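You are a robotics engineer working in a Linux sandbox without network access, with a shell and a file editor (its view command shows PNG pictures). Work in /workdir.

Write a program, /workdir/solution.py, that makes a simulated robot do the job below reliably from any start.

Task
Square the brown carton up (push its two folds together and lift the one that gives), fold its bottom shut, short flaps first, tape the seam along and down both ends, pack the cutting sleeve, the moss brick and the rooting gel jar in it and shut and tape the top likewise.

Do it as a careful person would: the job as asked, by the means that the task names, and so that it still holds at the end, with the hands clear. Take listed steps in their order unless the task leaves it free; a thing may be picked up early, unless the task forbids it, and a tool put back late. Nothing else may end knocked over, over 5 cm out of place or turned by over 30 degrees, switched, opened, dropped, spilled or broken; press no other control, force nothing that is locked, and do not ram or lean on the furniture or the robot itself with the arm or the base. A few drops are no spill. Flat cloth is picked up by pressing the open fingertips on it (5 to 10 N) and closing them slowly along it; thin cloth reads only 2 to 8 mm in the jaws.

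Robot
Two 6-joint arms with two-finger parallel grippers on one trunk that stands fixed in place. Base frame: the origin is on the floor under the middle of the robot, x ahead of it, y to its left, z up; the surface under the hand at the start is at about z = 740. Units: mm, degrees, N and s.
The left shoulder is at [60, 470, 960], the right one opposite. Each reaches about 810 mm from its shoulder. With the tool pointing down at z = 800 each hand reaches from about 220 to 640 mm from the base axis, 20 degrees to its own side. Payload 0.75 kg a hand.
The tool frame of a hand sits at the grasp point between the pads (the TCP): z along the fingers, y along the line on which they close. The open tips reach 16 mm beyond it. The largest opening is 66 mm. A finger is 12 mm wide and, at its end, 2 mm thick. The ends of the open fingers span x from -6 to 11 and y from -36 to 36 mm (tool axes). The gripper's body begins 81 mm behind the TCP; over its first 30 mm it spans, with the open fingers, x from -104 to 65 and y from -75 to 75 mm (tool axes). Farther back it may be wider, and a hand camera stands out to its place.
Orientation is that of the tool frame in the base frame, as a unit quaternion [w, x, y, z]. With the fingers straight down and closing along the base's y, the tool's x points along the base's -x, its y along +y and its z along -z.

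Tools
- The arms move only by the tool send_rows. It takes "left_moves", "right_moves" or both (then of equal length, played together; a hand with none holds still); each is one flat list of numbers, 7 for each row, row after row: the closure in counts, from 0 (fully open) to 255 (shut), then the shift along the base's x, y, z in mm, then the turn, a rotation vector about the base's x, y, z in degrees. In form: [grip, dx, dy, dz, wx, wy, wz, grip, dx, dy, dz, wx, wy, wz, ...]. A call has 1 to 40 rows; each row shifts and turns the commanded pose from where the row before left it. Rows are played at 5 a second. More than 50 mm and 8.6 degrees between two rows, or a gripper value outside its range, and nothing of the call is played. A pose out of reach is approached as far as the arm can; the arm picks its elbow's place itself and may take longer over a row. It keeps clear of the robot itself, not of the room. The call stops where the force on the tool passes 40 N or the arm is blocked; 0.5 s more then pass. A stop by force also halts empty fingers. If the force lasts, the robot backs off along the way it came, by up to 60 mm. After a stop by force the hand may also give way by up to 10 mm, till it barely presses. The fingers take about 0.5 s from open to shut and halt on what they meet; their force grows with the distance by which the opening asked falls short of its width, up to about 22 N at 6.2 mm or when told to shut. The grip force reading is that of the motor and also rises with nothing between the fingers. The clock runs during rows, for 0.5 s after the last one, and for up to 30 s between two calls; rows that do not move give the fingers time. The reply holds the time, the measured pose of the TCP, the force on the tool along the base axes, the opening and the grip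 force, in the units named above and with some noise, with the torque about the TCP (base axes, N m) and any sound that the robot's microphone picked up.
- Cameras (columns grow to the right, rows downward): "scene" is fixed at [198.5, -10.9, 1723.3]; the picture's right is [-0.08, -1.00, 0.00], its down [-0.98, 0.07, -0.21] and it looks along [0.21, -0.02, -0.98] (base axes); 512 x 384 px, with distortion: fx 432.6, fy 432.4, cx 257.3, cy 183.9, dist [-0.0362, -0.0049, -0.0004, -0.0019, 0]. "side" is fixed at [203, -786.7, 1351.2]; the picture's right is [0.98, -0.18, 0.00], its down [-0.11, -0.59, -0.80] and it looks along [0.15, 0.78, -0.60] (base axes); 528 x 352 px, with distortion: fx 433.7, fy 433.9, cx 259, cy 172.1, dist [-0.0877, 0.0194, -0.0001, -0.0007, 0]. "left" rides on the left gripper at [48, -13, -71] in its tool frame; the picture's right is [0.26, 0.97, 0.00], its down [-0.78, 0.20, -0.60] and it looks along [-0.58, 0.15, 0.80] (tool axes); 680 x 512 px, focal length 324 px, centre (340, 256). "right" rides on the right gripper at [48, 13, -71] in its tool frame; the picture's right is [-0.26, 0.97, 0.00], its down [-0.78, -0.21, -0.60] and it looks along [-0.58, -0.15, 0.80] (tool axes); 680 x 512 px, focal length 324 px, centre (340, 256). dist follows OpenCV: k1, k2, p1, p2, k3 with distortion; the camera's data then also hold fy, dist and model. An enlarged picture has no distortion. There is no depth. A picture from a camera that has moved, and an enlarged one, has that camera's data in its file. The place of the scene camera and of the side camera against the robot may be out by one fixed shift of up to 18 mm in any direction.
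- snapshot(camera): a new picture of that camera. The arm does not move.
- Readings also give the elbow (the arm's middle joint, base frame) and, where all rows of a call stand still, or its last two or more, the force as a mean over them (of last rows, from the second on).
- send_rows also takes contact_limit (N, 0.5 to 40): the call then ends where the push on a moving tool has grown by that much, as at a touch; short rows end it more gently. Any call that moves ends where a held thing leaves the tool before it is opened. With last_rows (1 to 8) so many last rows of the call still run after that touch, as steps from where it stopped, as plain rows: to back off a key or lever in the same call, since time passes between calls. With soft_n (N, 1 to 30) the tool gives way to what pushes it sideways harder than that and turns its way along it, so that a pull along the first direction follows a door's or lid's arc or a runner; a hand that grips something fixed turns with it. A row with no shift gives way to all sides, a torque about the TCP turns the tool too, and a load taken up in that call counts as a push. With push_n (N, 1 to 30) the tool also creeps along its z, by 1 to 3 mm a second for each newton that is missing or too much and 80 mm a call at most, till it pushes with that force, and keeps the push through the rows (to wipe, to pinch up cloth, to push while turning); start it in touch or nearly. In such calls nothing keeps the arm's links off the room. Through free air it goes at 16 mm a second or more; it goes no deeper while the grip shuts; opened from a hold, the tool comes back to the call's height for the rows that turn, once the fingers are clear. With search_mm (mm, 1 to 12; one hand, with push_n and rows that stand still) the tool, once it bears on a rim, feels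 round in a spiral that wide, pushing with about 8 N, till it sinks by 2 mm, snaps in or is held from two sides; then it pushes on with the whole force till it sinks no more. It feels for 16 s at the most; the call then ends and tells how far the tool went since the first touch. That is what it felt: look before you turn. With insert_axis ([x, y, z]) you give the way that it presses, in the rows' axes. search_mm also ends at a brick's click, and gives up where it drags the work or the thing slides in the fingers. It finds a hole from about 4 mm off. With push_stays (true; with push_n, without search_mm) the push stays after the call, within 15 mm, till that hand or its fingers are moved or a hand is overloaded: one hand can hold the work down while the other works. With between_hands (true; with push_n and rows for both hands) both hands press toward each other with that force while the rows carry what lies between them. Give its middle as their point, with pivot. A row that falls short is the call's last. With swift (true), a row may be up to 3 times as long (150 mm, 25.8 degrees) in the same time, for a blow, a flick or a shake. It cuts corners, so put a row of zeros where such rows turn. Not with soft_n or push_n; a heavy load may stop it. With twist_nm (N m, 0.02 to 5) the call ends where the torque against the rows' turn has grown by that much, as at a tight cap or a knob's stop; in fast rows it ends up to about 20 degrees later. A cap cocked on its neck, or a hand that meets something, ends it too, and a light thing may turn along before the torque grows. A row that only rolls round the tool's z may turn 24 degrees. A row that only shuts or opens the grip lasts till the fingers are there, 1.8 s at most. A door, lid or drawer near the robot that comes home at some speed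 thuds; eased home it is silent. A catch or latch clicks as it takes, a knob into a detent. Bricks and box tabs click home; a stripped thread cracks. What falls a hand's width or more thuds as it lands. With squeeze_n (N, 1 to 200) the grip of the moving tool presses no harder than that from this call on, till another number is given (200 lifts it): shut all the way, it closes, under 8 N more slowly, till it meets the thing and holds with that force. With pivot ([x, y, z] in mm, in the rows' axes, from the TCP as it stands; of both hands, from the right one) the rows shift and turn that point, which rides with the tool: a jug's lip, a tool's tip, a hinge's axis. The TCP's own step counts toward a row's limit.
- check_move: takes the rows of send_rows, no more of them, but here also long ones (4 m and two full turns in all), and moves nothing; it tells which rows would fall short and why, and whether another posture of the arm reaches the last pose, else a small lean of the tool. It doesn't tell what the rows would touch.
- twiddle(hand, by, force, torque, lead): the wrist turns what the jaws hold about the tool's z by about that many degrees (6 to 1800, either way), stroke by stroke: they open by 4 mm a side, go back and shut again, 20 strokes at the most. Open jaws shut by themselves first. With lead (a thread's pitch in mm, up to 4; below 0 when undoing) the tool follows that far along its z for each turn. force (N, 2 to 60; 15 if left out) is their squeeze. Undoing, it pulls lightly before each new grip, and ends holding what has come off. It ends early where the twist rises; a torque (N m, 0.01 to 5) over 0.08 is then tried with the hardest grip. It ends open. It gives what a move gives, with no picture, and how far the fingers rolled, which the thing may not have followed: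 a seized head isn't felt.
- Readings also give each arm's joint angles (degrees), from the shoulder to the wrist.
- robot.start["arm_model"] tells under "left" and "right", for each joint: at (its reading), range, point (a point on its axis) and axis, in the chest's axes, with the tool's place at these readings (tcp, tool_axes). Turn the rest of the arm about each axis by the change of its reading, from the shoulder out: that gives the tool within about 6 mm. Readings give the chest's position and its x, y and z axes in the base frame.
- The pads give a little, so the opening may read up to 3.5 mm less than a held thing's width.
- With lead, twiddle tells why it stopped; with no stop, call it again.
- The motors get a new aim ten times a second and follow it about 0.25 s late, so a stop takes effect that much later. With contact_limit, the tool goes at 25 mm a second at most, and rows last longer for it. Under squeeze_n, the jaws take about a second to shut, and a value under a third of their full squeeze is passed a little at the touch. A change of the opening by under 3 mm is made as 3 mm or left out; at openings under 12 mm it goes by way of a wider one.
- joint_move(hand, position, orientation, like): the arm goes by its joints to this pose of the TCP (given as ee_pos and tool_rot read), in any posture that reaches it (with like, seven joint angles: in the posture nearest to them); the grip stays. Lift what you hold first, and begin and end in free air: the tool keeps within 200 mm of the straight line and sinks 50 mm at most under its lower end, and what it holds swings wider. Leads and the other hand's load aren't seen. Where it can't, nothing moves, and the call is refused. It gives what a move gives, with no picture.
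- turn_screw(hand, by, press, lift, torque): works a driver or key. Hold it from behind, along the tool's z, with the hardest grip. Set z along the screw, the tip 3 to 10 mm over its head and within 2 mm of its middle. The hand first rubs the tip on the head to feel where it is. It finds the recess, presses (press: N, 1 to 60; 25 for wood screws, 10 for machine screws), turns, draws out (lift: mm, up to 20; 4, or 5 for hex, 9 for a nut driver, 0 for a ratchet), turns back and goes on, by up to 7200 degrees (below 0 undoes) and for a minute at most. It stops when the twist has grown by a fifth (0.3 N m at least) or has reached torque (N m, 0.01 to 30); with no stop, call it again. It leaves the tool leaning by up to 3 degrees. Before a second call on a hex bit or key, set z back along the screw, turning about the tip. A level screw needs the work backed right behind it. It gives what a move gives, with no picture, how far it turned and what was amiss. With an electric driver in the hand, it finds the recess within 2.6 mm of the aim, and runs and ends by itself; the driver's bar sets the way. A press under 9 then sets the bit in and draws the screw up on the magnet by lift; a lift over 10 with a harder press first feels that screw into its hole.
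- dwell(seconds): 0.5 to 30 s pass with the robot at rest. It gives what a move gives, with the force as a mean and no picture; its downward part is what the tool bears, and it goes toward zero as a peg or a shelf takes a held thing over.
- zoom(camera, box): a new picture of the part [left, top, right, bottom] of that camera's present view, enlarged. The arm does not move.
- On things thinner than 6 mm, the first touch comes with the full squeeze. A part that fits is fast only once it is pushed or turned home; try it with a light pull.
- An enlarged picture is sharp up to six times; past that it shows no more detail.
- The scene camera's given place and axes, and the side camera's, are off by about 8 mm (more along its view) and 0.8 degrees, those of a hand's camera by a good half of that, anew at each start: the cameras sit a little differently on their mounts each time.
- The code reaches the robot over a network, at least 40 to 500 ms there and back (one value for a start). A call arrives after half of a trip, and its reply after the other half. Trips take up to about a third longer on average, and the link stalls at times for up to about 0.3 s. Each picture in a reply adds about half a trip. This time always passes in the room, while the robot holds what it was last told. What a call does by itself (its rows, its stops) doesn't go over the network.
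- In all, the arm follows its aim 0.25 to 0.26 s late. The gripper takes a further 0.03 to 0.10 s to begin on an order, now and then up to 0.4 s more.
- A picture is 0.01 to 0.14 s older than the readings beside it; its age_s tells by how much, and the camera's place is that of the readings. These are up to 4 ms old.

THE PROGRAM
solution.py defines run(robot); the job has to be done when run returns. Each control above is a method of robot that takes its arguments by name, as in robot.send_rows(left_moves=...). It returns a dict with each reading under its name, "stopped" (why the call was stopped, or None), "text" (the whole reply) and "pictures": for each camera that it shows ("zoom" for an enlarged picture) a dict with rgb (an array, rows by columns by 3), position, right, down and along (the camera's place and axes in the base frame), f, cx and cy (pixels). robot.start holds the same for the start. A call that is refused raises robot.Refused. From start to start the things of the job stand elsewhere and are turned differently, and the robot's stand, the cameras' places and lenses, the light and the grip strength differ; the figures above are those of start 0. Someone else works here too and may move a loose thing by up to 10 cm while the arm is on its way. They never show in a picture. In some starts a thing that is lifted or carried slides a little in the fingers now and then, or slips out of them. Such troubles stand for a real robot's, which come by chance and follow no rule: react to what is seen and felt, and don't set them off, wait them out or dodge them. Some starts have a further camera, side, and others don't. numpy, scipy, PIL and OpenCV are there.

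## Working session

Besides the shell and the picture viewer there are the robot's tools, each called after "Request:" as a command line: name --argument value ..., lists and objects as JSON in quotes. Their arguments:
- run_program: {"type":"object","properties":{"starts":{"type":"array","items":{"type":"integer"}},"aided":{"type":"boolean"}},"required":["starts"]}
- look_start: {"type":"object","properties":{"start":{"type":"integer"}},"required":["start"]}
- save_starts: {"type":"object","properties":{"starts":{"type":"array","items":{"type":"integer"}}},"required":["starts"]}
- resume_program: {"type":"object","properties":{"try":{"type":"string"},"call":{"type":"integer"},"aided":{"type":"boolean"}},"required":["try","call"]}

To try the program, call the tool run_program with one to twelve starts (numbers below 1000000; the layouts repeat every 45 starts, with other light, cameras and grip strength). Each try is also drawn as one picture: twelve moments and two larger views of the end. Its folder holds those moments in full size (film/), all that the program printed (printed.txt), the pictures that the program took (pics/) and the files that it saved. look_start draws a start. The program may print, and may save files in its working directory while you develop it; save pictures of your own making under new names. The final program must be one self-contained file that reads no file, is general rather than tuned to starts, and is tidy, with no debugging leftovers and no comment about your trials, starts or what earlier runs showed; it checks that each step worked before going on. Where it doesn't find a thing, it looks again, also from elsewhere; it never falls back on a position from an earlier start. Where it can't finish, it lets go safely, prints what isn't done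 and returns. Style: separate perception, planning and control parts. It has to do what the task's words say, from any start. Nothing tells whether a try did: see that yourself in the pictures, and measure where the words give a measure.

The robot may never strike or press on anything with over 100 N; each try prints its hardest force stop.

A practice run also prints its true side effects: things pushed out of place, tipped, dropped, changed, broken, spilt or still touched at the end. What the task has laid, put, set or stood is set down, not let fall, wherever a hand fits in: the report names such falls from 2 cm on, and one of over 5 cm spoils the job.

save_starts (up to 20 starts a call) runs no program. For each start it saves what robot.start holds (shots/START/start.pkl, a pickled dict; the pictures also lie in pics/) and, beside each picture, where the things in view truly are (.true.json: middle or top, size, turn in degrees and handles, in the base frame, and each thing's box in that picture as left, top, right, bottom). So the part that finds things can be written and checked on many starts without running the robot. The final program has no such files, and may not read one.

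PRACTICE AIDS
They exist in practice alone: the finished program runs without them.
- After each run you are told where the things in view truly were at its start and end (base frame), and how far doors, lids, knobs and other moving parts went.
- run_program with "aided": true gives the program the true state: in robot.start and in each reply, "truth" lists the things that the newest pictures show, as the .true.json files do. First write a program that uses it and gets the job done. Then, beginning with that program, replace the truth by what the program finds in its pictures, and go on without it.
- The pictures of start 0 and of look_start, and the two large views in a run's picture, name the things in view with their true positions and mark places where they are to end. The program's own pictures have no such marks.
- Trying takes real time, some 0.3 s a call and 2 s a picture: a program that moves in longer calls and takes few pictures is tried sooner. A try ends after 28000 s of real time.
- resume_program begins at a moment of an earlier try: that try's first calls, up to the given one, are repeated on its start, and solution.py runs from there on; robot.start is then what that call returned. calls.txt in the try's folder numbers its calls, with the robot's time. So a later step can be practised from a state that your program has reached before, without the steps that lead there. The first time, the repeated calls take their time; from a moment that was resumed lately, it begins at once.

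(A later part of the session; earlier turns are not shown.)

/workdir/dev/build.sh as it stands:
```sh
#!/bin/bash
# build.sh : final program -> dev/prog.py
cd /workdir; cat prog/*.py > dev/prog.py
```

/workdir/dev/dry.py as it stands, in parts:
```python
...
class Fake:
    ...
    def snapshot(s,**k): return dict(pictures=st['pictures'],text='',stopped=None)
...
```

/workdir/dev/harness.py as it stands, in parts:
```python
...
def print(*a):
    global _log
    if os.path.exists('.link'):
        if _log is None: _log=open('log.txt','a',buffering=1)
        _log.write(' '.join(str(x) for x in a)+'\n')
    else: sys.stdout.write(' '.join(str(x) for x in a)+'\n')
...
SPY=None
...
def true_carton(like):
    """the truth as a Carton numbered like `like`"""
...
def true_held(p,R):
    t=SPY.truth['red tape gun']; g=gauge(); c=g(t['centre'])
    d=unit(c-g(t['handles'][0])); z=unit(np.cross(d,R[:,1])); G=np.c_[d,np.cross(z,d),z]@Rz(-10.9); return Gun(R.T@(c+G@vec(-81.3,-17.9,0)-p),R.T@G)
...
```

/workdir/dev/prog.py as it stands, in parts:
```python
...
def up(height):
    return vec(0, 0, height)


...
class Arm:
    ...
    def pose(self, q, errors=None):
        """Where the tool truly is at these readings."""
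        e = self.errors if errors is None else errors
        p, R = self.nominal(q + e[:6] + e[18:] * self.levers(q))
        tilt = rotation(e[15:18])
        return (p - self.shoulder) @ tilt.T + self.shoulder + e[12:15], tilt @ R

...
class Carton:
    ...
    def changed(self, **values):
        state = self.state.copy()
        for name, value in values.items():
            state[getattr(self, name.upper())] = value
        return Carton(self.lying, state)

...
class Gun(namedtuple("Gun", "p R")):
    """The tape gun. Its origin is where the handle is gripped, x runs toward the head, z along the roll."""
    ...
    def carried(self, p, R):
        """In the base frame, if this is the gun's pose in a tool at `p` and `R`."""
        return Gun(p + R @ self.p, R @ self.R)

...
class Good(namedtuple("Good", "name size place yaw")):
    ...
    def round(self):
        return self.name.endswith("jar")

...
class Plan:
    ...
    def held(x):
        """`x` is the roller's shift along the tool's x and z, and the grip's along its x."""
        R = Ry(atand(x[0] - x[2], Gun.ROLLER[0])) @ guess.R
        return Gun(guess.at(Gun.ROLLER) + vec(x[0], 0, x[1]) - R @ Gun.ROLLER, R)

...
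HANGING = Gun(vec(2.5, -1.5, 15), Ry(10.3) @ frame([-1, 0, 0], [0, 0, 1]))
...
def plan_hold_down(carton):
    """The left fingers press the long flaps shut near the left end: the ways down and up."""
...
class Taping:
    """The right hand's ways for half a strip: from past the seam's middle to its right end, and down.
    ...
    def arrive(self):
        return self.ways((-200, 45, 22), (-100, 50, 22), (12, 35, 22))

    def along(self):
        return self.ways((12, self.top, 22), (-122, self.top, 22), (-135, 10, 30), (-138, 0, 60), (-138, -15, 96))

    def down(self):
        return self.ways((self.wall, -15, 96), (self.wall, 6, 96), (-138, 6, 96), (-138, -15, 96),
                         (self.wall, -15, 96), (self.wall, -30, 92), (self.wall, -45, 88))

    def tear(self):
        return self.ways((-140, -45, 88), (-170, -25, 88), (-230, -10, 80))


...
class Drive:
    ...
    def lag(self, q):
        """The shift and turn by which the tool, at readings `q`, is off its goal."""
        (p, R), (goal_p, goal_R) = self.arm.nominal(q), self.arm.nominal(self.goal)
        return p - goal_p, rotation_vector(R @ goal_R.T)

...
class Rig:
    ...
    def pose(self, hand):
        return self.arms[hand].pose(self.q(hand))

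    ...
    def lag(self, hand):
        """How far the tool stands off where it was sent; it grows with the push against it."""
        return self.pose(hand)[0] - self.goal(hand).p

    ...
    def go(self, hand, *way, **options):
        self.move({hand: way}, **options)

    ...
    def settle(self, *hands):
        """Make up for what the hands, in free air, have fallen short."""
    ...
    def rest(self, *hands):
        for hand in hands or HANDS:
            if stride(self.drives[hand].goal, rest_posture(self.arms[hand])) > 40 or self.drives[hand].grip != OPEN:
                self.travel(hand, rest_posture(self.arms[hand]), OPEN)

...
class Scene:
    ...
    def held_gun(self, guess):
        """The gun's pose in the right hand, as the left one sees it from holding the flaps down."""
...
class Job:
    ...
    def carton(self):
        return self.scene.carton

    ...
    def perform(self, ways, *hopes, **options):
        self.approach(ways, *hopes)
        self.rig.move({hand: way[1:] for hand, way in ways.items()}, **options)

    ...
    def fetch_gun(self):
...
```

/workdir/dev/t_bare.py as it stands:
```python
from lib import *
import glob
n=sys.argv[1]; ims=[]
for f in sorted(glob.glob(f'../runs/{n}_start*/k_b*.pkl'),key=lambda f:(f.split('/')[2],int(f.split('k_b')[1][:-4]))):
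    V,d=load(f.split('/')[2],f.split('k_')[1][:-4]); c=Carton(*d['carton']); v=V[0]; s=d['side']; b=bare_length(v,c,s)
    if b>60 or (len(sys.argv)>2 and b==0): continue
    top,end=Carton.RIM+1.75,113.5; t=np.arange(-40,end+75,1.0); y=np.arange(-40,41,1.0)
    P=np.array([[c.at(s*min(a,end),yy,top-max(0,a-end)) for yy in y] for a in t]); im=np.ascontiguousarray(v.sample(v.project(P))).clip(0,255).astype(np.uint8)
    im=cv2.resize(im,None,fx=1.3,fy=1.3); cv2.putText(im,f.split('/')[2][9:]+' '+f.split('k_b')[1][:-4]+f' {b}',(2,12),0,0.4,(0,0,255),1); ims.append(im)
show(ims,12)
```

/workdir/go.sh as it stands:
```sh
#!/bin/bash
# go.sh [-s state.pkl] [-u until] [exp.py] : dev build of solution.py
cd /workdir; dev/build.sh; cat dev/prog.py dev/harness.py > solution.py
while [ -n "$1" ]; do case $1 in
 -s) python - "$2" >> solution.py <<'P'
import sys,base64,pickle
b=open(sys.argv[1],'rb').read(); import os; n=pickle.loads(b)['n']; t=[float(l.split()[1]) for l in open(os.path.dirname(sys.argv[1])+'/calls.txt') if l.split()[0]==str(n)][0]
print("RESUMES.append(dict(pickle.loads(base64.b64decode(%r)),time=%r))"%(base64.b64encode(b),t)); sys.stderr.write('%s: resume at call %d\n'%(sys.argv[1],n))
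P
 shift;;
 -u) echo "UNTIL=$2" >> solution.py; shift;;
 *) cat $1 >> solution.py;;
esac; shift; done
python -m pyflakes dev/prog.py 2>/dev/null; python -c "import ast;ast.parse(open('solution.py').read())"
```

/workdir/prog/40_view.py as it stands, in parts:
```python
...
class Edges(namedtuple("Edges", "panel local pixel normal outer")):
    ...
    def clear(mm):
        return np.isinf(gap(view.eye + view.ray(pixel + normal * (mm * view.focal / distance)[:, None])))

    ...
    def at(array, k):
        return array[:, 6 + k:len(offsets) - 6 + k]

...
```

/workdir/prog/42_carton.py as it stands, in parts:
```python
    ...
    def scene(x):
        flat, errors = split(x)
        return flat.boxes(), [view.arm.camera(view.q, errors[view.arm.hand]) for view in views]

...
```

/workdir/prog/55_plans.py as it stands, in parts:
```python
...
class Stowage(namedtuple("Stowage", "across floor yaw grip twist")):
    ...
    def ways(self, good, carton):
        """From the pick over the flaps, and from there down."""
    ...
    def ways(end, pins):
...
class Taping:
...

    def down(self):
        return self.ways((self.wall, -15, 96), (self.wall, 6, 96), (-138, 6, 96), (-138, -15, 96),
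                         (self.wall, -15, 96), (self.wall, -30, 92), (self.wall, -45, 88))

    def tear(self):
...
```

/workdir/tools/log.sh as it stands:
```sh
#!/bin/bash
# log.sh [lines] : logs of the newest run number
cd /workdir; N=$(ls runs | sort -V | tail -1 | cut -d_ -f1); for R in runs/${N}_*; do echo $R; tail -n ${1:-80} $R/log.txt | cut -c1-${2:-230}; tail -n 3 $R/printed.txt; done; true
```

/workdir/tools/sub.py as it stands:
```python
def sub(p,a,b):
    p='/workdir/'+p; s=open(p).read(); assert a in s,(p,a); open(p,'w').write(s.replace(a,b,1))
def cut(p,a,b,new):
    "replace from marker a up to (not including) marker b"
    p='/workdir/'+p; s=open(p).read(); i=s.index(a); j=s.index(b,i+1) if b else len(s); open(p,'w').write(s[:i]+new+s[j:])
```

View /workdir/view/a.png

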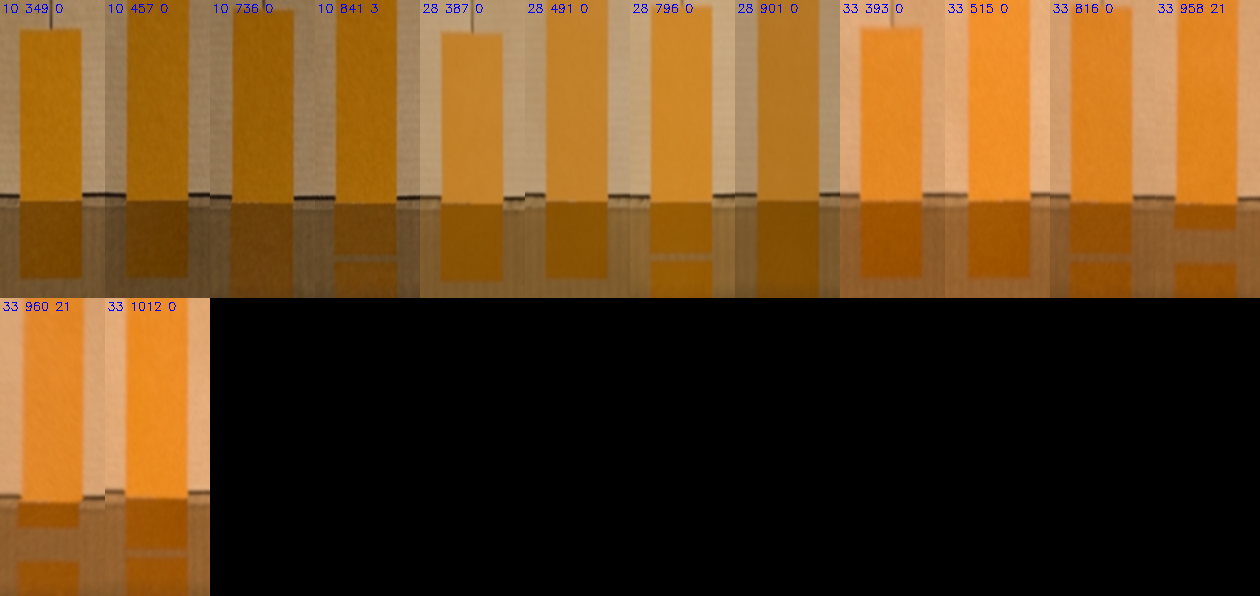

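```bash
cd /workdir && cat > exp/h3.py <<'E'
def experiment(job):
    rig=job.rig; self=job; held=HANGING
    press, release = plan_hold_down(self.carton)
    rig.rest("left"); self.fetch_gun()
    self.perform({"left": press}, self.carton.changed(upper=np.maximum(self.carton.upper, 90)), step=6)
    for stage in range(3):
        rig.go("right", Taping(self.carton, held).arrive()[stage], step=20, turn=4); rig.settle("right"); held = self.scene.held_gun(held)
    plan = Taping(self.carton, held, 0); c=plan.carton
    for w in (*plan.along(), *plan.down(), *plan.tear()):
        rig.heard.clear(); rig.go('right',w,step=4,turn=2); SPY.snapshot(camera='scene')
        H=true_held(*rig.pose('right')); t=true_carton(c); r=(H.carried(*rig.pose('right')).at(Gun.ROLLER)-t.centre)@c.R-up(50.5); want=(held.carried(w.p,w.R).at(Gun.ROLLER)-c.centre)@c.R-up(50.5)
        print('want',want.round(),'roller',r.round(),'held',H.at(Gun.ROLLER).round(),'carton',(t.centre-c.centre).round(),'lagR',rig.lag('right').round(),'lagL',rig.lag('left').round(),set(rig.heard))
E
./go.sh -s runs/090_start33/st_c765.pkl exp/h3.py
```

```text
runs/090_start33/st_c765.pkl: resume at call 765
```

Request:
resume_program --try "090_start33" --call 765 --aided true

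```text
start 33: the program ran to its end; ended at 1804 s after 62 calls; force stops 0; side effects: swap carton back top is still touched; swap carton front top is still touched; tape gun is still touched; picture: runs/097_start33/film.png
truly, at the start (base frame, mm): brown carton middle [428.0, -28.0, 742.0], turned -78.0 degrees; cutting sleeve middle [560.0, 177.0, 759.0], turned -83.0 degrees; brown carton inside top [385.0, -37.0, 818.0], turned -78.0 degrees; moss brick middle [468.0, 169.0, 756.0], turned -113.0 degrees; rooting gel jar middle [364.0, 163.0, 760.0], turned -99.0 degrees; brown carton left bottom flap middle [338.0, -11.0, 748.0], turned to 0.0 degrees (shut 90.0, open 0.0); brown carton front bottom flap middle [342.0, -46.0, 742.0], turned to 0.0 degrees (shut 90.0, open 0.0); brown carton left wall middle [421.0, 7.0, 748.0], turned to 2.0 degrees (shut 90.0, open 0.0); brown carton back bottom flap middle [373.0, -193.0, 751.0], turned to 0.0 degrees (shut 90.0, open 0.0); brown carton back wall middle [460.0, -174.0, 751.0], turned to 178.0 degrees (shut 90.0, open 0.0); brown carton left top flap middle [504.0, 24.0, 748.0], turned to 0.0 degrees (shut 90.0, open 0.0); brown carton right wall middle [467.0, -209.0, 744.0], turned to 2.0 degrees (shut 90.0, open 0.0); brown carton front top flap middle [515.0, -9.0, 742.0], turned to 0.0 degrees (shut 90.0, open 0.0); brown carton back top flap middle [547.0, -156.0, 751.0], turned to 0.0 degrees (shut 90.0, open 0.0); carton leaflet middle [724.0, 195.0, 873.0], turned -91.0 degrees
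truly, at the end (base frame, mm): brown carton middle [294.0, -32.0, 792.0], turned 91.0 degrees; cutting sleeve middle [368.0, -30.0, 762.0], turned 179.0 degrees; moss brick middle [343.0, -33.0, 797.0], turned -180.0 degrees; rooting gel jar middle [414.0, -33.0, 801.0], turned 92.0 degrees; brown carton right top flap middle [369.0, 41.0, 836.0], turned to 94.1 degrees (shut 90.0, open 0.0); brown carton right wall middle [370.0, 79.0, 792.0], turned to 91.8 degrees (shut 90.0, open 0.0); brown carton front top flap middle [332.0, -31.0, 843.0], turned to 90.5 degrees (shut 90.0, open 0.0); brown carton back top flap middle [410.0, -35.0, 843.0], turned to 90.4 degrees (shut 90.0, open 0.0); brown carton right bottom flap middle [369.0, 41.0, 746.0], turned to 90.2 degrees (shut 90.0, open 0.0); red tape gun middle [364.0, -399.0, 900.0], turned 89.0 degrees; brown carton back wall middle [448.0, -34.0, 792.0], turned to 88.2 degrees (shut 90.0, open 0.0); brown carton back bottom flap middle [410.0, -35.0, 742.0], turned to 90.0 degrees (shut 90.0, open 0.0); brown carton left top flap middle [373.0, -107.0, 838.0], turned to 91.7 degrees (shut 90.0, open 0.0); brown carton left bottom flap middle [373.0, -107.0, 745.0], turned to 89.7 degrees (shut 90.0, open 0.0); brown carton left wall middle [373.0, -145.0, 792.0], turned to 91.8 degrees (shut 90.0, open 0.0); carton leaflet middle [724.0, 195.0, 873.0], turned -91.0 degrees
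truly, parts that move: brown carton left bottom flap turns from 90 (shut) to 0 (open) degrees: 0 at the start, 0 to 157.5 on the way, 89.7 at the end; brown carton front bottom flap turns from 90 (shut) to 0 (open) degrees: 0 at the start, -1.5 to 90.5 on the way, 90.2 at the end; brown carton left wall turns from 90 (shut) to 0 (open) degrees: 2 at the start, 2 to 92.4 on the way, 91.8 at the end; brown carton back bottom flap turns from 90 (shut) to 0 (open) degrees: 0 at the start, -1.4 to 90.5 on the way, 90 at the end; brown carton back wall turns from 90 (shut) to 0 (open) degrees: 178 at the start, 87.6 to 178 on the way, 88.2 at the end; brown carton left top flap turns from 90 (shut) to 0 (open) degrees: 0 at the start, 0 to 160.6 on the way, 91.7 at the end; brown carton right wall turns from 90 (shut) to 0 (open) degrees: 2 at the start, 2 to 92.4 on the way, 91.8 at the end; brown carton front top flap turns from 90 (shut) to 0 (open) degrees: 0 at the start, -1.1 to 90.5 on the way, 90.5 at the end
```

```bash
cd /workdir && tools/log.sh 24 260 | sed 's/\.\( \|\]\)/\1/g; s/  */ /g'
```

```text
runs/097_start33
[766] > fetch_gun
[769] gun [ 365.4 -550.8 769 ] -11.8 0.94 err [ 2.4 -0.3 0 ]
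[789] held [ 4.6 -1.5 17.2] [ 49.3 -33.5 229.5] 0.92 true [ 6.4 -0 12.6] [ 48.6 -34.5 225.1]
[793] held [ 6.6 -1.5 17 ] [ 50.3 -33.5 229.5] 0.91 true [ 6.9 -0.1 14.2] [ 48.9 -34 226.8]
[796] held [ 4.6 -1.5 18.1] [ 48.8 -33.5 230.5] 0.87 true [ 6.4 0.9 13.8] [ 49.2 -33.5 226.1]
want [12 0 3] roller [11 -1 19] held [ 50 -35 225] carton [2 3 0] lagR [ 1 1 11] lagL [ 4 -8 22] {'rip'}
want [-122 0 3] roller [-115 0 19] held [ 51 -31 226] carton [2 3 0] lagR [0 2 9] lagL [ 4 -7 21] {'rip'}
want [-135 0 10] roller [-142 3 11] held [ 51 -34 226] carton [2 3 0] lagR [ 2 -1 -3] lagL [ 4 -8 22] set()
want [-138 0 0] roller [-146 4 -0] held [ 50 -36 227] carton [2 3 0] lagR [-2 -1 1] lagL [ 4 -8 22] set()
want [-138 -0 -15] roller [-145 5 -18] held [ 52 -40 226] carton [2 3 0] lagR [-0 -0 2] lagL [ 4 -8 22] set()
want [-115 -0 -15] roller [-134 -1 -17] held [ 53 -39 226] carton [ 3 11 0] lagR [ 2 -5 2] lagL [ 4 -8 22] {'rip'}
want [-115 -0 6] roller [-135 -1 -10] held [ 50 -51 222] carton [ 3 11 0] lagR [ 2 -3 1] lagL [ 4 -8 22] set()
want [-138 -0 6] roller [-153 4 -9] held [ 51 -52 223] carton [ 3 11 0] lagR [0 1 2] lagL [ 4 -8 22] set()
want [-138 -0 -15] roller [-154 4 -28] held [ 50 -52 222] carton [ 3 11 0] lagR [-0 1 4] lagL [ 4 -8 22] set()
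want [-115 -0 -15] roller [-135 2 -32] held [ 51 -54 222] carton [ 3 11 0] lagR [ 2 -3 3] lagL [ 4 -8 22] {'rip'}
want [-115 0 -30] roller [-135 3 -45] held [ 51 -53 222] carton [ 3 11 0] lagR [ 1 -2 2] lagL [ 4 -8 22] {'rip'}
want [-115 -0 -45] roller [-135 4 -61] held [ 51 -53 222] carton [ 3 11 0] lagR [-0 -1 1] lagL [ 4 -8 22] set()
want [-140 -0 -45] roller [-159 3 -61] held [ 49 -52 222] carton [ 3 11 0] lagR [1 1 2] lagL [ 4 -8 22] set()
want [-170 -0 -25] roller [-190 5 -42] held [ 50 -54 222] carton [ 3 11 0] lagR [-1 -0 1] lagL [ 4 -8 22] set()
want [-230 0 -10] roller [-251 5 -26] held [ 50 -53 222] carton [ 3 11 0] lagR [-2 1 -0] lagL [ 4 -8 22] {'snap'}
```

```bash
cd /workdir && PYTHONPATH=tools python - <<'E'
from sub import *
sub('prog/55_plans.py','''    def down(self):
        return self.ways((self.wall, -15, 96), (self.wall, 6, 96), (-138, 6, 96), (-138, -15, 96),
                         (self.wall, -15, 96), (self.wall, -30, 92), (self.wall, -45, 88))''','''    def down(self):
        """Up to the corner first; the carton gives way to the roller, so each stretch presses farther."""
        return self.ways((self.wall, -15, 96), (self.wall + 1, 6, 96), (-138, 6, 96), (-138, -12, 96),
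                         (self.wall + 3, -12, 96), (self.wall + 5.5, -29, 92), (self.wall + 8, -45, 88))''')
E
./go.sh
```

```text
(no output)
```

Request:
run_program --starts '[21,4,13,26,39,41,8,2]' --aided true

```text
start 21: the program ran to its end; ended at 294 s after 156 calls; force stops 0; side effects: none; picture: runs/098_start21/film.png
truly, at the start (base frame, mm): brown carton middle [373.0, -171.0, 742.0], turned -61.0 degrees; cutting sleeve middle [512.0, 83.0, 759.0], turned -121.0 degrees; brown carton inside top [335.0, -193.0, 818.0], turned -61.0 degrees; moss brick middle [402.0, 82.0, 756.0], turned -91.0 degrees; rooting gel jar middle [319.0, 129.0, 760.0], turned -123.0 degrees; brown carton front bottom flap middle [296.0, -214.0, 742.0], turned to 0.0 degrees (shut 90.0, open 0.0); brown carton back bottom flap middle [369.0, -345.0, 751.0], turned to 0.0 degrees (shut 90.0, open 0.0); brown carton left bottom flap middle [282.0, -182.0, 748.0], turned to 0.0 degrees (shut 90.0, open 0.0); brown carton back wall middle [447.0, -302.0, 751.0], turned to 178.0 degrees (shut 90.0, open 0.0); brown carton left wall middle [356.0, -140.0, 748.0], turned to 2.0 degrees (shut 90.0, open 0.0); brown carton right bottom flap middle [390.0, -374.0, 744.0], turned to -0.0 degrees (shut 90.0, open 0.0); brown carton right wall middle [464.0, -332.0, 744.0], turned to 2.0 degrees (shut 90.0, open 0.0); brown carton front top flap middle [451.0, -127.0, 742.0], turned to 0.0 degrees (shut 90.0, open 0.0); brown carton left top flap middle [430.0, -99.0, 748.0], turned to 0.0 degrees (shut 90.0, open 0.0); brown carton back top flap middle [524.0, -258.0, 751.0], turned to 0.0 degrees (shut 90.0, open 0.0); brown carton right top flap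 middle [538.0, -291.0, 744.0], turned to -0.0 degrees (shut 90.0, open 0.0)
truly, at the end (base frame, mm): brown carton middle [373.0, -171.0, 742.0], turned -61.0 degrees; cutting sleeve middle [557.0, 264.0, 759.0], turned -90.0 degrees; brown carton inside top [335.0, -193.0, 818.0], turned -61.0 degrees; moss brick middle [467.0, 251.0, 756.0], turned 0.0 degrees; rooting gel jar middle [379.0, 251.0, 760.0], turned -123.0 degrees; red tape gun middle [373.0, -556.0, 769.0], turned 26.0 degrees; brown carton back bottom flap middle [369.0, -345.0, 751.0], turned to 0.0 degrees (shut 90.0, open 0.0); brown carton right bottom flap middle [390.0, -374.0, 744.0], turned to -0.0 degrees (shut 90.0, open 0.0); brown carton right wall middle [464.0, -332.0, 744.0], turned to 2.0 degrees (shut 90.0, open 0.0); brown carton back wall middle [447.0, -302.0, 751.0], turned to 178.0 degrees (shut 90.0, open 0.0); brown carton right top flap middle [538.0, -291.0, 744.0], turned to -0.0 degrees (shut 90.0, open 0.0); brown carton back top flap middle [524.0, -258.0, 751.0], turned to 0.0 degrees (shut 90.0, open 0.0); brown carton front bottom flap middle [296.0, -214.0, 742.0], turned to 0.0 degrees (shut 90.0, open 0.0); brown carton left bottom flap middle [282.0, -182.0, 748.0], turned to 0.0 degrees (shut 90.0, open 0.0); brown carton left wall middle [356.0, -140.0, 748.0], turned to 2.0 degrees (shut 90.0, open 0.0)
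truly, parts that move: brown carton front bottom flap turns from 90 (shut) to 0 (open) degrees: 0 at the start, 0 to 0 on the way, 0 at the end; brown carton back bottom flap turns from 90 (shut) to 0 (open) degrees: 0 at the start, 0 to 0 on the way, 0 at the end; brown carton left bottom flap turns from 90 (shut) to 0 (open) degrees: 0 at the start, 0 to 0 on the way, 0 at the end; brown carton back wall turns from 90 (shut) to 0 (open) degrees: 178 at the start, 178 to 178 on the way, 178 at the end; brown carton left wall turns from 90 (shut) to 0 (open) degrees: 2 at the start, 2 to 2 on the way, 2 at the end; brown carton right bottom flap turns from 90 (shut) to 0 (open) degrees: -0 at the start, -0 to -0 on the way, -0 at the end; brown carton right wall turns from 90 (shut) to 0 (open) degrees: 2 at the start, 2 to 2 on the way, 2 at the end; brown carton front top flap turns from 90 (shut) to 0 (open) degrees: 0 at the start, 0 to 0 on the way, 0 at the end

start 4: the program ran to its end; ended at 285 s after 153 calls; force stops 0; side effects: none; picture: runs/098_start4/film.png
truly, at the start (base frame, mm): brown carton middle [474.0, -281.0, 742.0], turned -99.0 degrees; cutting sleeve middle [558.0, 2.0, 759.0], turned -90.0 degrees; brown carton inside top [430.0, -274.0, 818.0], turned -99.0 degrees; moss brick middle [450.0, 21.0, 756.0], turned -71.0 degrees; rooting gel jar middle [366.0, -1.0, 760.0], turned -100.0 degrees; brown carton back bottom flap middle [364.0, -416.0, 751.0], turned to 0.0 degrees (shut 90.0, open 0.0); brown carton left bottom flap middle [396.0, -233.0, 748.0], turned to 0.0 degrees (shut 90.0, open 0.0); brown carton back wall middle [452.0, -429.0, 751.0], turned to 178.0 degrees (shut 90.0, open 0.0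); brown carton front bottom flap middle [386.0, -267.0, 742.0], turned to 0.0 degrees (shut 90.0, open 0.0); brown carton left wall middle [480.0, -246.0, 748.0], turned to 2.0 degrees (shut 90.0, open 0.0); brown carton back top flap middle [539.0, -442.0, 751.0], turned to 0.0 degrees (shut 90.0, open 0.0); brown carton front top flap middle [562.0, -294.0, 742.0], turned to 0.0 degrees (shut 90.0, open 0.0); brown carton left top flap middle [564.0, -259.0, 748.0], turned to 0.0 degrees (shut 90.0, open 0.0); carton leaflet middle [738.0, -63.0, 873.0], turned -96.0 degrees; red tape gun middle [428.0, -669.0, 769.0], turned -4.0 degrees
truly, at the end (base frame, mm): brown carton middle [474.0, -281.0, 742.0], turned -99.0 degrees; cutting sleeve middle [561.0, 253.0, 759.0], turned -1.0 degrees; brown carton inside top [430.0, -274.0, 818.0], turned -99.0 degrees; moss brick middle [431.0, 248.0, 756.0], turned 0.0 degrees; rooting gel jar middle [340.0, 245.0, 760.0], turned -41.0 degrees; brown carton back bottom flap middle [364.0, -416.0, 751.0], turned to 0.0 degrees (shut 90.0, open 0.0); brown carton back wall middle [452.0, -429.0, 751.0], turned to 178.0 degrees (shut 90.0, open 0.0); brown carton back top flap middle [539.0, -442.0, 751.0], turned to 0.0 degrees (shut 90.0, open 0.0); brown carton front bottom flap middle [386.0, -267.0, 742.0], turned to 0.0 degrees (shut 90.0, open 0.0); brown carton left bottom flap middle [396.0, -233.0, 748.0], turned to 0.0 degrees (shut 90.0, open 0.0); brown carton left wall middle [480.0, -246.0, 748.0], turned to 2.0 degrees (shut 90.0, open 0.0); red tape gun middle [428.0, -669.0, 769.0], turned -4.0 degrees; brown carton front top flap middle [562.0, -294.0, 742.0], turned to 0.0 degrees (shut 90.0, open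 0.0); brown carton left top flap middle [564.0, -259.0, 748.0], turned to 0.0 degrees (shut 90.0, open 0.0)
truly, parts that move: brown carton back bottom flap turns from 90 (shut) to 0 (open) degrees: 0 at the start, 0 to 0 on the way, 0 at the end; brown carton left bottom flap turns from 90 (shut) to 0 (open) degrees: 0 at the start, 0 to 0 on the way, 0 at the end; brown carton back wall turns from 90 (shut) to 0 (open) degrees: 178 at the start, 178 to 178 on the way, 178 at the end; brown carton front bottom flap turns from 90 (shut) to 0 (open) degrees: 0 at the start, 0 to 0 on the way, 0 at the end; brown carton left wall turns from 90 (shut) to 0 (open) degrees: 2 at the start, 2 to 2 on the way, 2 at the end; brown carton back top flap turns from 90 (shut) to 0 (open) degrees: 0 at the start, 0 to 0 on the way, 0 at the end; brown carton front top flap turns from 90 (shut) to 0 (open) degrees: 0 at the start, 0 to 0 on the way, 0 at the end; brown carton left top flap turns from 90 (shut) to 0 (open) degrees: 0 at the start, 0 to 0 on the way, 0 at the end

start 13: the program ran to its end; ended at 646 s after 285 calls; force stops 0; side effects: none; picture: runs/098_start13/film.png
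truly, at the start (base frame, mm): brown carton middle [398.0, -235.0, 742.0], turned -98.0 degrees; cutting sleeve middle [515.0, 47.0, 759.0], turned -95.0 degrees; brown carton inside top [354.0, -229.0, 818.0], turned -98.0 degrees; moss brick middle [412.0, 34.0, 756.0], turned -71.0 degrees; rooting gel jar middle [322.0, 89.0, 760.0], turned -93.0 degrees; brown carton back wall middle [376.0, -384.0, 751.0], turned to 178.0 degrees (shut 90.0, open 0.0); brown carton back bottom flap middle [288.0, -371.0, 751.0], turned to 0.0 degrees (shut 90.0, open 0.0); brown carton left wall middle [403.0, -201.0, 748.0], turned to 2.0 degrees (shut 90.0, open 0.0); brown carton front bottom flap middle [310.0, -222.0, 742.0], turned to 0.0 degrees (shut 90.0, open 0.0); brown carton back top flap middle [464.0, -397.0, 751.0], turned to 0.0 degrees (shut 90.0, open 0.0); brown carton left bottom flap middle [319.0, -188.0, 748.0], turned to 0.0 degrees (shut 90.0, open 0.0); brown carton front top flap middle [486.0, -248.0, 742.0], turned to 0.0 degrees (shut 90.0, open 0.0); brown carton left top flap middle [487.0, -213.0, 748.0], turned to 0.0 degrees (shut 90.0, open 0.0); carton leaflet middle [678.0, 92.0, 873.0], turned -84.0 degrees; red tape gun middle [370.0, -591.0, 769.0], turned 12.0 degrees
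truly, at the end (base frame, mm): brown carton middle [398.0, -235.0, 742.0], turned -98.0 degrees; cutting sleeve middle [515.0, 47.0, 759.0], turned -95.0 degrees; brown carton inside top [354.0, -229.0, 818.0], turned -98.0 degrees; moss brick middle [412.0, 34.0, 756.0], turned -71.0 degrees; rooting gel jar middle [322.0, 89.0, 760.0], turned -93.0 degrees; brown carton back bottom flap middle [288.0, -371.0, 751.0], turned to 0.0 degrees (shut 90.0, open 0.0); brown carton back wall middle [376.0, -384.0, 751.0], turned to 178.0 degrees (shut 90.0, open 0.0); brown carton front bottom flap middle [310.0, -222.0, 742.0], turned to 0.0 degrees (shut 90.0, open 0.0); brown carton left bottom flap middle [319.0, -188.0, 748.0], turned to 0.0 degrees (shut 90.0, open 0.0); red tape gun middle [370.0, -591.0, 769.0], turned 12.0 degrees; brown carton left wall middle [403.0, -201.0, 748.0], turned to 2.0 degrees (shut 90.0, open 0.0); brown carton back top flap middle [464.0, -397.0, 751.0], turned to 0.0 degrees (shut 90.0, open 0.0)
truly, parts that move: brown carton back wall turns from 90 (shut) to 0 (open) degrees: 178 at the start, 178 to 178 on the way, 178 at the end; brown carton back bottom flap turns from 90 (shut) to 0 (open) degrees: 0 at the start, 0 to 0 on the way, 0 at the end; brown carton left wall turns from 90 (shut) to 0 (open) degrees: 2 at the start, 2 to 2 on the way, 2 at the end; brown carton front bottom flap turns from 90 (shut) to 0 (open) degrees: 0 at the start, 0 to 0 on the way, 0 at the end; brown carton back top flap turns from 90 (shut) to 0 (open) degrees: 0 at the start, 0 to 0 on the way, 0 at the end; brown carton left bottom flap turns from 90 (shut) to 0 (open) degrees: 0 at the start, 0 to 0 on the way, 0 at the end; brown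 carton front top flap turns from 90 (shut) to 0 (open) degrees: 0 at the start, 0 to 0 on the way, 0 at the end; brown carton left top flap turns from 90 (shut) to 0 (open) degrees: 0 at the start, 0 to 0 on the way, 0 at the end

start 26: the program ran to its end; ended at 721 s after 295 calls; force stops 0; side effects: none; picture: runs/098_start26/film.png
truly, at the start (base frame, mm): brown carton middle [359.0, -230.0, 742.0], turned -78.0 degrees; cutting sleeve middle [510.0, 0.0, 759.0], turned -79.0 degrees; brown carton inside top [315.0, -239.0, 818.0], turned -78.0 degrees; moss brick middle [407.0, -28.0, 756.0], turned -111.0 degrees; rooting gel jar middle [325.0, 9.0, 760.0], turned -86.0 degrees; brown carton back wall middle [389.0, -376.0, 751.0], turned to 178.0 degrees (shut 90.0, open 0.0); brown carton back top flap middle [476.0, -358.0, 751.0], turned to 0.0 degrees (shut 90.0, open 0.0); brown carton back bottom flap middle [302.0, -394.0, 751.0], turned to 0.0 degrees (shut 90.0, open 0.0); brown carton left wall middle [351.0, -195.0, 748.0], turned to 2.0 degrees (shut 90.0, open 0.0); brown carton left bottom flap middle [268.0, -213.0, 748.0], turned to 0.0 degrees (shut 90.0, open 0.0); brown carton left top flap middle [434.0, -178.0, 748.0], turned to 0.0 degrees (shut 90.0, open 0.0); brown carton front top flap middle [445.0, -211.0, 742.0], turned to 0.0 degrees (shut 90.0, open 0.0); brown carton front bottom flap middle [272.0, -248.0, 742.0], turned to 0.0 degrees (shut 90.0, open 0.0); red tape gun middle [403.0, -665.0, 769.0], turned -16.0 degrees
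truly, at the end (base frame, mm): brown carton middle [359.0, -230.0, 742.0], turned -78.0 degrees; cutting sleeve middle [510.0, 0.0, 759.0], turned -79.0 degrees; brown carton inside top [315.0, -239.0, 818.0], turned -78.0 degrees; moss brick middle [407.0, -28.0, 756.0], turned -111.0 degrees; rooting gel jar middle [325.0, 9.0, 760.0], turned -86.0 degrees; brown carton back bottom flap middle [302.0, -394.0, 751.0], turned to 0.0 degrees (shut 90.0, open 0.0); brown carton front bottom flap middle [272.0, -248.0, 742.0], turned to 0.0 degrees (shut 90.0, open 0.0); brown carton left bottom flap middle [268.0, -213.0, 748.0], turned to 0.0 degrees (shut 90.0, open 0.0); brown carton right bottom flap middle [313.0, -428.0, 744.0], turned to -0.0 degrees (shut 90.0, open 0.0); brown carton back wall middle [389.0, -376.0, 751.0], turned to 178.0 degrees (shut 90.0, open 0.0); brown carton left wall middle [351.0, -195.0, 748.0], turned to 2.0 degrees (shut 90.0, open 0.0)
truly, parts that move: brown carton back wall turns from 90 (shut) to 0 (open) degrees: 178 at the start, 178 to 178 on the way, 178 at the end; brown carton back top flap turns from 90 (shut) to 0 (open) degrees: 0 at the start, 0 to 0 on the way, 0 at the end; brown carton back bottom flap turns from 90 (shut) to 0 (open) degrees: 0 at the start, 0 to 0 on the way, 0 at the end; brown carton left wall turns from 90 (shut) to 0 (open) degrees: 2 at the start, 2 to 2 on the way, 2 at the end; brown carton left bottom flap turns from 90 (shut) to 0 (open) degrees: 0 at the start, 0 to 0 on the way, 0 at the end; brown carton left top flap turns from 90 (shut) to 0 (open) degrees: 0 at the start, 0 to 0 on the way, 0 at the end; brown carton front top flap turns from 90 (shut) to 0 (open) degrees: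 0 at the start, 0 to 0 on the way, 0 at the end; brown carton front bottom flap turns from 90 (shut) to 0 (open) degrees: 0 at the start, 0 to 0 on the way, 0 at the end

start 39: the program ran to its end; ended at 334 s after 177 calls; force stops 0; side effects: none; picture: runs/098_start39/film.png
truly, at the start (base frame, mm): brown carton middle [488.0, -129.0, 742.0], turned -76.0 degrees; cutting sleeve middle [600.0, 137.0, 759.0], turned -90.0 degrees; brown carton inside top [445.0, -140.0, 818.0], turned -76.0 degrees; moss brick middle [512.0, 70.0, 756.0], turned -93.0 degrees; rooting gel jar middle [425.0, 95.0, 760.0], turned -87.0 degrees; brown carton front bottom flap middle [402.0, -150.0, 742.0], turned to 0.0 degrees (shut 90.0, open 0.0); brown carton left bottom flap middle [397.0, -115.0, 748.0], turned to 0.0 degrees (shut 90.0, open 0.0); brown carton back bottom flap middle [438.0, -296.0, 751.0], turned to 0.0 degrees (shut 90.0, open 0.0); brown carton left wall middle [480.0, -95.0, 748.0], turned to 2.0 degrees (shut 90.0, open 0.0); brown carton back wall middle [524.0, -275.0, 751.0], turned to 178.0 degrees (shut 90.0, open 0.0); brown carton left top flap middle [562.0, -75.0, 748.0], turned to 0.0 degrees (shut 90.0, open 0.0); brown carton front top flap middle [575.0, -108.0, 742.0], turned to 0.0 degrees (shut 90.0, open 0.0); brown carton back top flap middle [610.0, -254.0, 751.0], turned to 0.0 degrees (shut 90.0, open 0.0)
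truly, at the end (base frame, mm): brown carton middle [488.0, -129.0, 742.0], turned -76.0 degrees; cutting sleeve middle [568.0, 243.0, 759.0], turned -2.0 degrees; brown carton inside top [445.0, -140.0, 818.0], turned -76.0 degrees; moss brick middle [426.0, 244.0, 756.0], turned 0.0 degrees; rooting gel jar middle [338.0, 242.0, 760.0], turned 13.0 degrees; brown carton back bottom flap middle [438.0, -296.0, 751.0], turned to 0.0 degrees (shut 90.0, open 0.0); brown carton back wall middle [524.0, -275.0, 751.0], turned to 178.0 degrees (shut 90.0, open 0.0); red tape gun middle [471.0, -573.0, 769.0], turned 11.0 degrees; brown carton back top flap middle [610.0, -254.0, 751.0], turned to 0.0 degrees (shut 90.0, open 0.0); brown carton front bottom flap middle [402.0, -150.0, 742.0], turned to 0.0 degrees (shut 90.0, open 0.0); brown carton left bottom flap middle [397.0, -115.0, 748.0], turned to 0.0 degrees (shut 90.0, open 0.0); brown carton left wall middle [480.0, -95.0, 748.0], turned to 2.0 degrees (shut 90.0, open 0.0); brown carton front top flap middle [575.0, -108.0, 742.0], turned to 0.0 degrees (shut 90.0, open 0.0); brown carton left top flap middle [562.0, -75.0, 748.0], turned to 0.0 degrees (shut 90.0, open 0.0)
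truly, parts that move: brown carton front bottom flap turns from 90 (shut) to 0 (open) degrees: 0 at the start, 0 to 0 on the way, 0 at the end; brown carton left bottom flap turns from 90 (shut) to 0 (open) degrees: 0 at the start, 0 to 0 on the way, 0 at the end; brown carton back bottom flap turns from 90 (shut) to 0 (open) degrees: 0 at the start, 0 to 0 on the way, 0 at the end; brown carton left wall turns from 90 (shut) to 0 (open) degrees: 2 at the start, 2 to 2 on the way, 2 at the end; brown carton back wall turns from 90 (shut) to 0 (open) degrees: 178 at the start, 178 to 178 on the way, 178 at the end; brown carton left top flap turns from 90 (shut) to 0 (open) degrees: 0 at the start, 0 to 0 on the way, 0 at the end; brown carton front top flap turns from 90 (shut) to 0 (open) degrees: 0 at the start, 0 to 0 on the way, 0 at the end; brown carton back top flap turns from 90 (shut) to 0 (open) degrees: 0 at the start, 0 to 0 on the way, 0 at the end

start 41: the program ran to its end; ended at 308 s after 149 calls; force stops 0; side effects: none; picture: runs/098_start41/film.png
truly, at the start (base frame, mm): brown carton middle [456.0, -228.0, 742.0], turned -93.0 degrees; cutting sleeve middle [601.0, 27.0, 759.0], turned -80.0 degrees; brown carton inside top [411.0, -226.0, 818.0], turned -93.0 degrees; moss brick middle [494.0, 57.0, 756.0], turned -91.0 degrees; rooting gel jar middle [418.0, 47.0, 760.0], turned -66.0 degrees; brown carton back bottom flap middle [360.0, -373.0, 751.0], turned to 0.0 degrees (shut 90.0, open 0.0); brown carton front bottom flap middle [367.0, -223.0, 742.0], turned to 0.0 degrees (shut 90.0, open 0.0); brown carton left bottom flap middle [373.0, -189.0, 748.0], turned to 0.0 degrees (shut 90.0, open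 0.0); brown carton back wall middle [448.0, -378.0, 751.0], turned to 178.0 degrees (shut 90.0, open 0.0); brown carton left wall middle [458.0, -193.0, 748.0], turned to 2.0 degrees (shut 90.0, open 0.0); brown carton right bottom flap middle [362.0, -408.0, 744.0], turned to -0.0 degrees (shut 90.0, open 0.0); brown carton right wall middle [447.0, -413.0, 744.0], turned to 2.0 degrees (shut 90.0, open 0.0); brown carton back top flap middle [537.0, -382.0, 751.0], turned to 0.0 degrees (shut 90.0, open 0.0); brown carton front top flap middle [545.0, -232.0, 742.0], turned to 0.0 degrees (shut 90.0, open 0.0); brown carton left top flap middle [543.0, -197.0, 748.0], turned to 0.0 degrees (shut 90.0, open 0.0); brown carton right top flap middle [531.0, -417.0, 744.0], turned to -0.0 degrees (shut 90.0, open 0.0)
truly, at the end (base frame, mm): brown carton middle [456.0, -228.0, 742.0], turned -93.0 degrees; cutting sleeve middle [568.0, 254.0, 759.0], turned 0.0 degrees; brown carton inside top [411.0, -226.0, 818.0], turned -93.0 degrees; moss brick middle [460.0, 250.0, 775.0], turned 0.0 degrees; rooting gel jar middle [365.0, 249.0, 760.0], turned -6.0 degrees; brown carton back bottom flap middle [360.0, -373.0, 751.0], turned to 0.0 degrees (shut 90.0, open 0.0); brown carton right bottom flap middle [362.0, -408.0, 744.0], turned to -0.0 degrees (shut 90.0, open 0.0); brown carton back wall middle [448.0, -378.0, 751.0], turned to 178.0 degrees (shut 90.0, open 0.0); brown carton right wall middle [447.0, -413.0, 744.0], turned to 2.0 degrees (shut 90.0, open 0.0); brown carton back top flap middle [537.0, -382.0, 751.0], turned to 0.0 degrees (shut 90.0, open 0.0); brown carton right top flap middle [531.0, -417.0, 744.0], turned to -0.0 degrees (shut 90.0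, open 0.0); red tape gun middle [513.0, -601.0, 769.0], turned 22.0 degrees; brown carton front bottom flap middle [367.0, -223.0, 742.0], turned to 0.0 degrees (shut 90.0, open 0.0); brown carton left bottom flap middle [373.0, -189.0, 748.0], turned to 0.0 degrees (shut 90.0, open 0.0); brown carton left wall middle [458.0, -193.0, 748.0], turned to 2.0 degrees (shut 90.0, open 0.0); brown carton front top flap middle [545.0, -232.0, 742.0], turned to 0.0 degrees (shut 90.0, open 0.0)
truly, parts that move: brown carton back bottom flap turns from 90 (shut) to 0 (open) degrees: 0 at the start, 0 to 0 on the way, 0 at the end; brown carton front bottom flap turns from 90 (shut) to 0 (open) degrees: 0 at the start, 0 to 0 on the way, 0 at the end; brown carton left bottom flap turns from 90 (shut) to 0 (open) degrees: 0 at the start, 0 to 0 on the way, 0 at the end; brown carton back wall turns from 90 (shut) to 0 (open) degrees: 178 at the start, 178 to 178 on the way, 178 at the end; brown carton left wall turns from 90 (shut) to 0 (open) degrees: 2 at the start, 2 to 2 on the way, 2 at the end; brown carton right bottom flap turns from 90 (shut) to 0 (open) degrees: -0 at the start, -0 to -0 on the way, -0 at the end; brown carton right wall turns from 90 (shut) to 0 (open) degrees: 2 at the start, 2 to 2 on the way, 2 at the end; brown carton back top flap turns from 90 (shut) to 0 (open) degrees: 0 at the start, 0 to 0 on the way, 0 at the end

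start 8: the program ran to its end; ended at 372 s after 187 calls; force stops 0; side effects: none; picture: runs/098_start8/film.png
truly, at the start (base frame, mm): brown carton middle [412.0, -128.0, 742.0], turned -116.0 degrees; cutting sleeve middle [552.0, 91.0, 759.0], turned -73.0 degrees; brown carton inside top [372.0, -109.0, 818.0], turned -116.0 degrees; moss brick middle [448.0, 63.0, 756.0], turned -91.0 degrees; rooting gel jar middle [376.0, 86.0, 760.0], turned -72.0 degrees; brown carton back wall middle [347.0, -264.0, 751.0], turned to 178.0 degrees (shut 90.0, open 0.0); brown carton back bottom flap middle [267.0, -225.0, 751.0], turned to 0.0 degrees (shut 90.0, open 0.0); brown carton right wall middle [332.0, -296.0, 744.0], turned to 2.0 degrees (shut 90.0, open 0.0); brown carton left bottom flap middle [351.0, -60.0, 748.0], turned to 0.0 degrees (shut 90.0, open 0.0); brown carton back top flap middle [428.0, -302.0, 751.0], turned to 0.0 degrees (shut 90.0, open 0.0); brown carton right bottom flap middle [256.0, -259.0, 744.0], turned to -0.0 degrees (shut 90.0, open 0.0); brown carton right top flap middle [409.0, -332.0, 744.0], turned to -0.0 degrees (shut 90.0, open 0.0); brown carton front bottom flap middle [332.0, -90.0, 742.0], turned to 0.0 degrees (shut 90.0, open 0.0); brown carton left wall middle [427.0, -97.0, 748.0], turned to 2.0 degrees (shut 90.0, open 0.0); brown carton front top flap middle [492.0, -167.0, 742.0], turned to 0.0 degrees (shut 90.0, open 0.0); brown carton left top flap middle [504.0, -133.0, 748.0], turned to 0.0 degrees (shut 90.0, open 0.0)
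truly, at the end (base frame, mm): brown carton middle [412.0, -128.0, 742.0], turned -116.0 degrees; cutting sleeve middle [555.0, 247.0, 759.0], turned 0.0 degrees; brown carton inside top [372.0, -109.0, 818.0], turned -116.0 degrees; moss brick middle [419.0, 243.0, 756.0], turned 0.0 degrees; rooting gel jar middle [323.0, 247.0, 760.0], turned 25.0 degrees; brown carton right wall middle [332.0, -296.0, 744.0], turned to 2.0 degrees (shut 90.0, open 0.0); brown carton back wall middle [347.0, -264.0, 751.0], turned to 178.0 degrees (shut 90.0, open 0.0); brown carton right bottom flap middle [256.0, -259.0, 744.0], turned to -0.0 degrees (shut 90.0, open 0.0); brown carton right top flap middle [409.0, -332.0, 744.0], turned to -0.0 degrees (shut 90.0, open 0.0); brown carton back bottom flap middle [267.0, -225.0, 751.0], turned to 0.0 degrees (shut 90.0, open 0.0); brown carton back top flap middle [428.0, -302.0, 751.0], turned to 0.0 degrees (shut 90.0, open 0.0); red tape gun middle [431.0, -636.0, 769.0], turned 1.0 degrees; brown carton front bottom flap middle [332.0, -90.0, 742.0], turned to 0.0 degrees (shut 90.0, open 0.0); brown carton front top flap middle [492.0, -167.0, 742.0], turned to 0.0 degrees (shut 90.0, open 0.0); brown carton left wall middle [427.0, -97.0, 748.0], turned to 2.0 degrees (shut 90.0, open 0.0); brown carton left bottom flap middle [351.0, -60.0, 748.0], turned to 0.0 degrees (shut 90.0, open 0.0)
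truly, parts that move: brown carton back wall turns from 90 (shut) to 0 (open) degrees: 178 at the start, 178 to 178 on the way, 178 at the end; brown carton back bottom flap turns from 90 (shut) to 0 (open) degrees: 0 at the start, 0 to 0 on the way, 0 at the end; brown carton right wall turns from 90 (shut) to 0 (open) degrees: 2 at the start, 2 to 2 on the way, 2 at the end; brown carton left bottom flap turns from 90 (shut) to 0 (open) degrees: 0 at the start, 0 to 0 on the way, 0 at the end; brown carton back top flap turns from 90 (shut) to 0 (open) degrees: 0 at the start, 0 to 0 on the way, 0 at the end; brown carton right bottom flap turns from 90 (shut) to 0 (open) degrees: -0 at the start, -0 to -0 on the way, -0 at the end; brown carton right top flap turns from 90 (shut) to 0 (open) degrees: -0 at the start, -0 to -0 on the way, -0 at the end; brown carton front bottom flap turns from 90 (shut) to 0 (open) degrees: 0 at the start, 0 to 0 on the way, 0 at the end

start 2: the program ran to its end; ended at 288 s after 138 calls; force stops 0; side effects: none; picture: runs/098_start2/film.png
truly, at the start (base frame, mm): brown carton middle [436.0, -61.0, 742.0], turned -97.0 degrees; cutting sleeve middle [561.0, 154.0, 759.0], turned -89.0 degrees; brown carton inside top [391.0, -55.0, 818.0], turned -97.0 degrees; moss brick middle [468.0, 136.0, 756.0], turned -88.0 degrees; rooting gel jar middle [372.0, 160.0, 760.0], turned -87.0 degrees; brown carton back bottom flap middle [329.0, -199.0, 751.0], turned to 0.0 degrees (shut 90.0, open 0.0); brown carton front bottom flap middle [348.0, -50.0, 742.0], turned to 0.0 degrees (shut 90.0, open 0.0); brown carton left bottom flap middle [356.0, -15.0, 748.0], turned to 0.0 degrees (shut 90.0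, open 0.0); brown carton right bottom flap middle [328.0, -234.0, 744.0], turned to -0.0 degrees (shut 90.0, open 0.0); brown carton back wall middle [417.0, -210.0, 751.0], turned to 178.0 degrees (shut 90.0, open 0.0); brown carton left wall middle [440.0, -26.0, 748.0], turned to 2.0 degrees (shut 90.0, open 0.0); brown carton right wall middle [413.0, -245.0, 744.0], turned to 2.0 degrees (shut 90.0, open 0.0); brown carton back top flap middle [505.0, -221.0, 751.0], turned to 0.0 degrees (shut 90.0, open 0.0); brown carton front top flap middle [524.0, -72.0, 742.0], turned to 0.0 degrees (shut 90.0, open 0.0); brown carton left top flap middle [524.0, -37.0, 748.0], turned to 0.0 degrees (shut 90.0, open 0.0); brown carton right top flap middle [497.0, -255.0, 744.0], turned to -0.0 degrees (shut 90.0, open 0.0)
truly, at the end (base frame, mm): brown carton middle [436.0, -61.0, 742.0], turned -97.0 degrees; cutting sleeve middle [555.0, 259.0, 759.0], turned -89.0 degrees; brown carton inside top [391.0, -55.0, 818.0], turned -97.0 degrees; moss brick middle [467.0, 250.0, 756.0], turned 0.0 degrees; rooting gel jar middle [376.0, 249.0, 760.0], turned 3.0 degrees; red tape gun middle [419.0, -535.0, 769.0], turned 23.0 degrees; brown carton right wall middle [413.0, -245.0, 744.0], turned to 2.0 degrees (shut 90.0, open 0.0); brown carton right bottom flap middle [328.0, -234.0, 744.0], turned to -0.0 degrees (shut 90.0, open 0.0); brown carton right top flap middle [497.0, -255.0, 744.0], turned to -0.0 degrees (shut 90.0, open 0.0); brown carton back wall middle [417.0, -210.0, 751.0], turned to 178.0 degrees (shut 90.0, open 0.0); brown carton back bottom flap middle [329.0, -199.0, 751.0], turned to 0.0 degrees (shut 90.0, open 0.0); brown carton back top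 flap middle [505.0, -221.0, 751.0], turned to 0.0 degrees (shut 90.0, open 0.0)
truly, parts that move: brown carton back bottom flap turns from 90 (shut) to 0 (open) degrees: 0 at the start, 0 to 0 on the way, 0 at the end; brown carton front bottom flap turns from 90 (shut) to 0 (open) degrees: 0 at the start, 0 to 0 on the way, 0 at the end; brown carton left bottom flap turns from 90 (shut) to 0 (open) degrees: 0 at the start, 0 to 0 on the way, 0 at the end; brown carton right bottom flap turns from 90 (shut) to 0 (open) degrees: -0 at the start, -0 to -0 on the way, -0 at the end; brown carton back wall turns from 90 (shut) to 0 (open) degrees: 178 at the start, 178 to 178 on the way, 178 at the end; brown carton left wall turns from 90 (shut) to 0 (open) degrees: 2 at the start, 2 to 2 on the way, 2 at the end; brown carton right wall turns from 90 (shut) to 0 (open) degrees: 2 at the start, 2 to 2 on the way, 2 at the end; brown carton back top flap turns from 90 (shut) to 0 (open) degrees: 0 at the start, 0 to 0 on the way, 0 at the end
```

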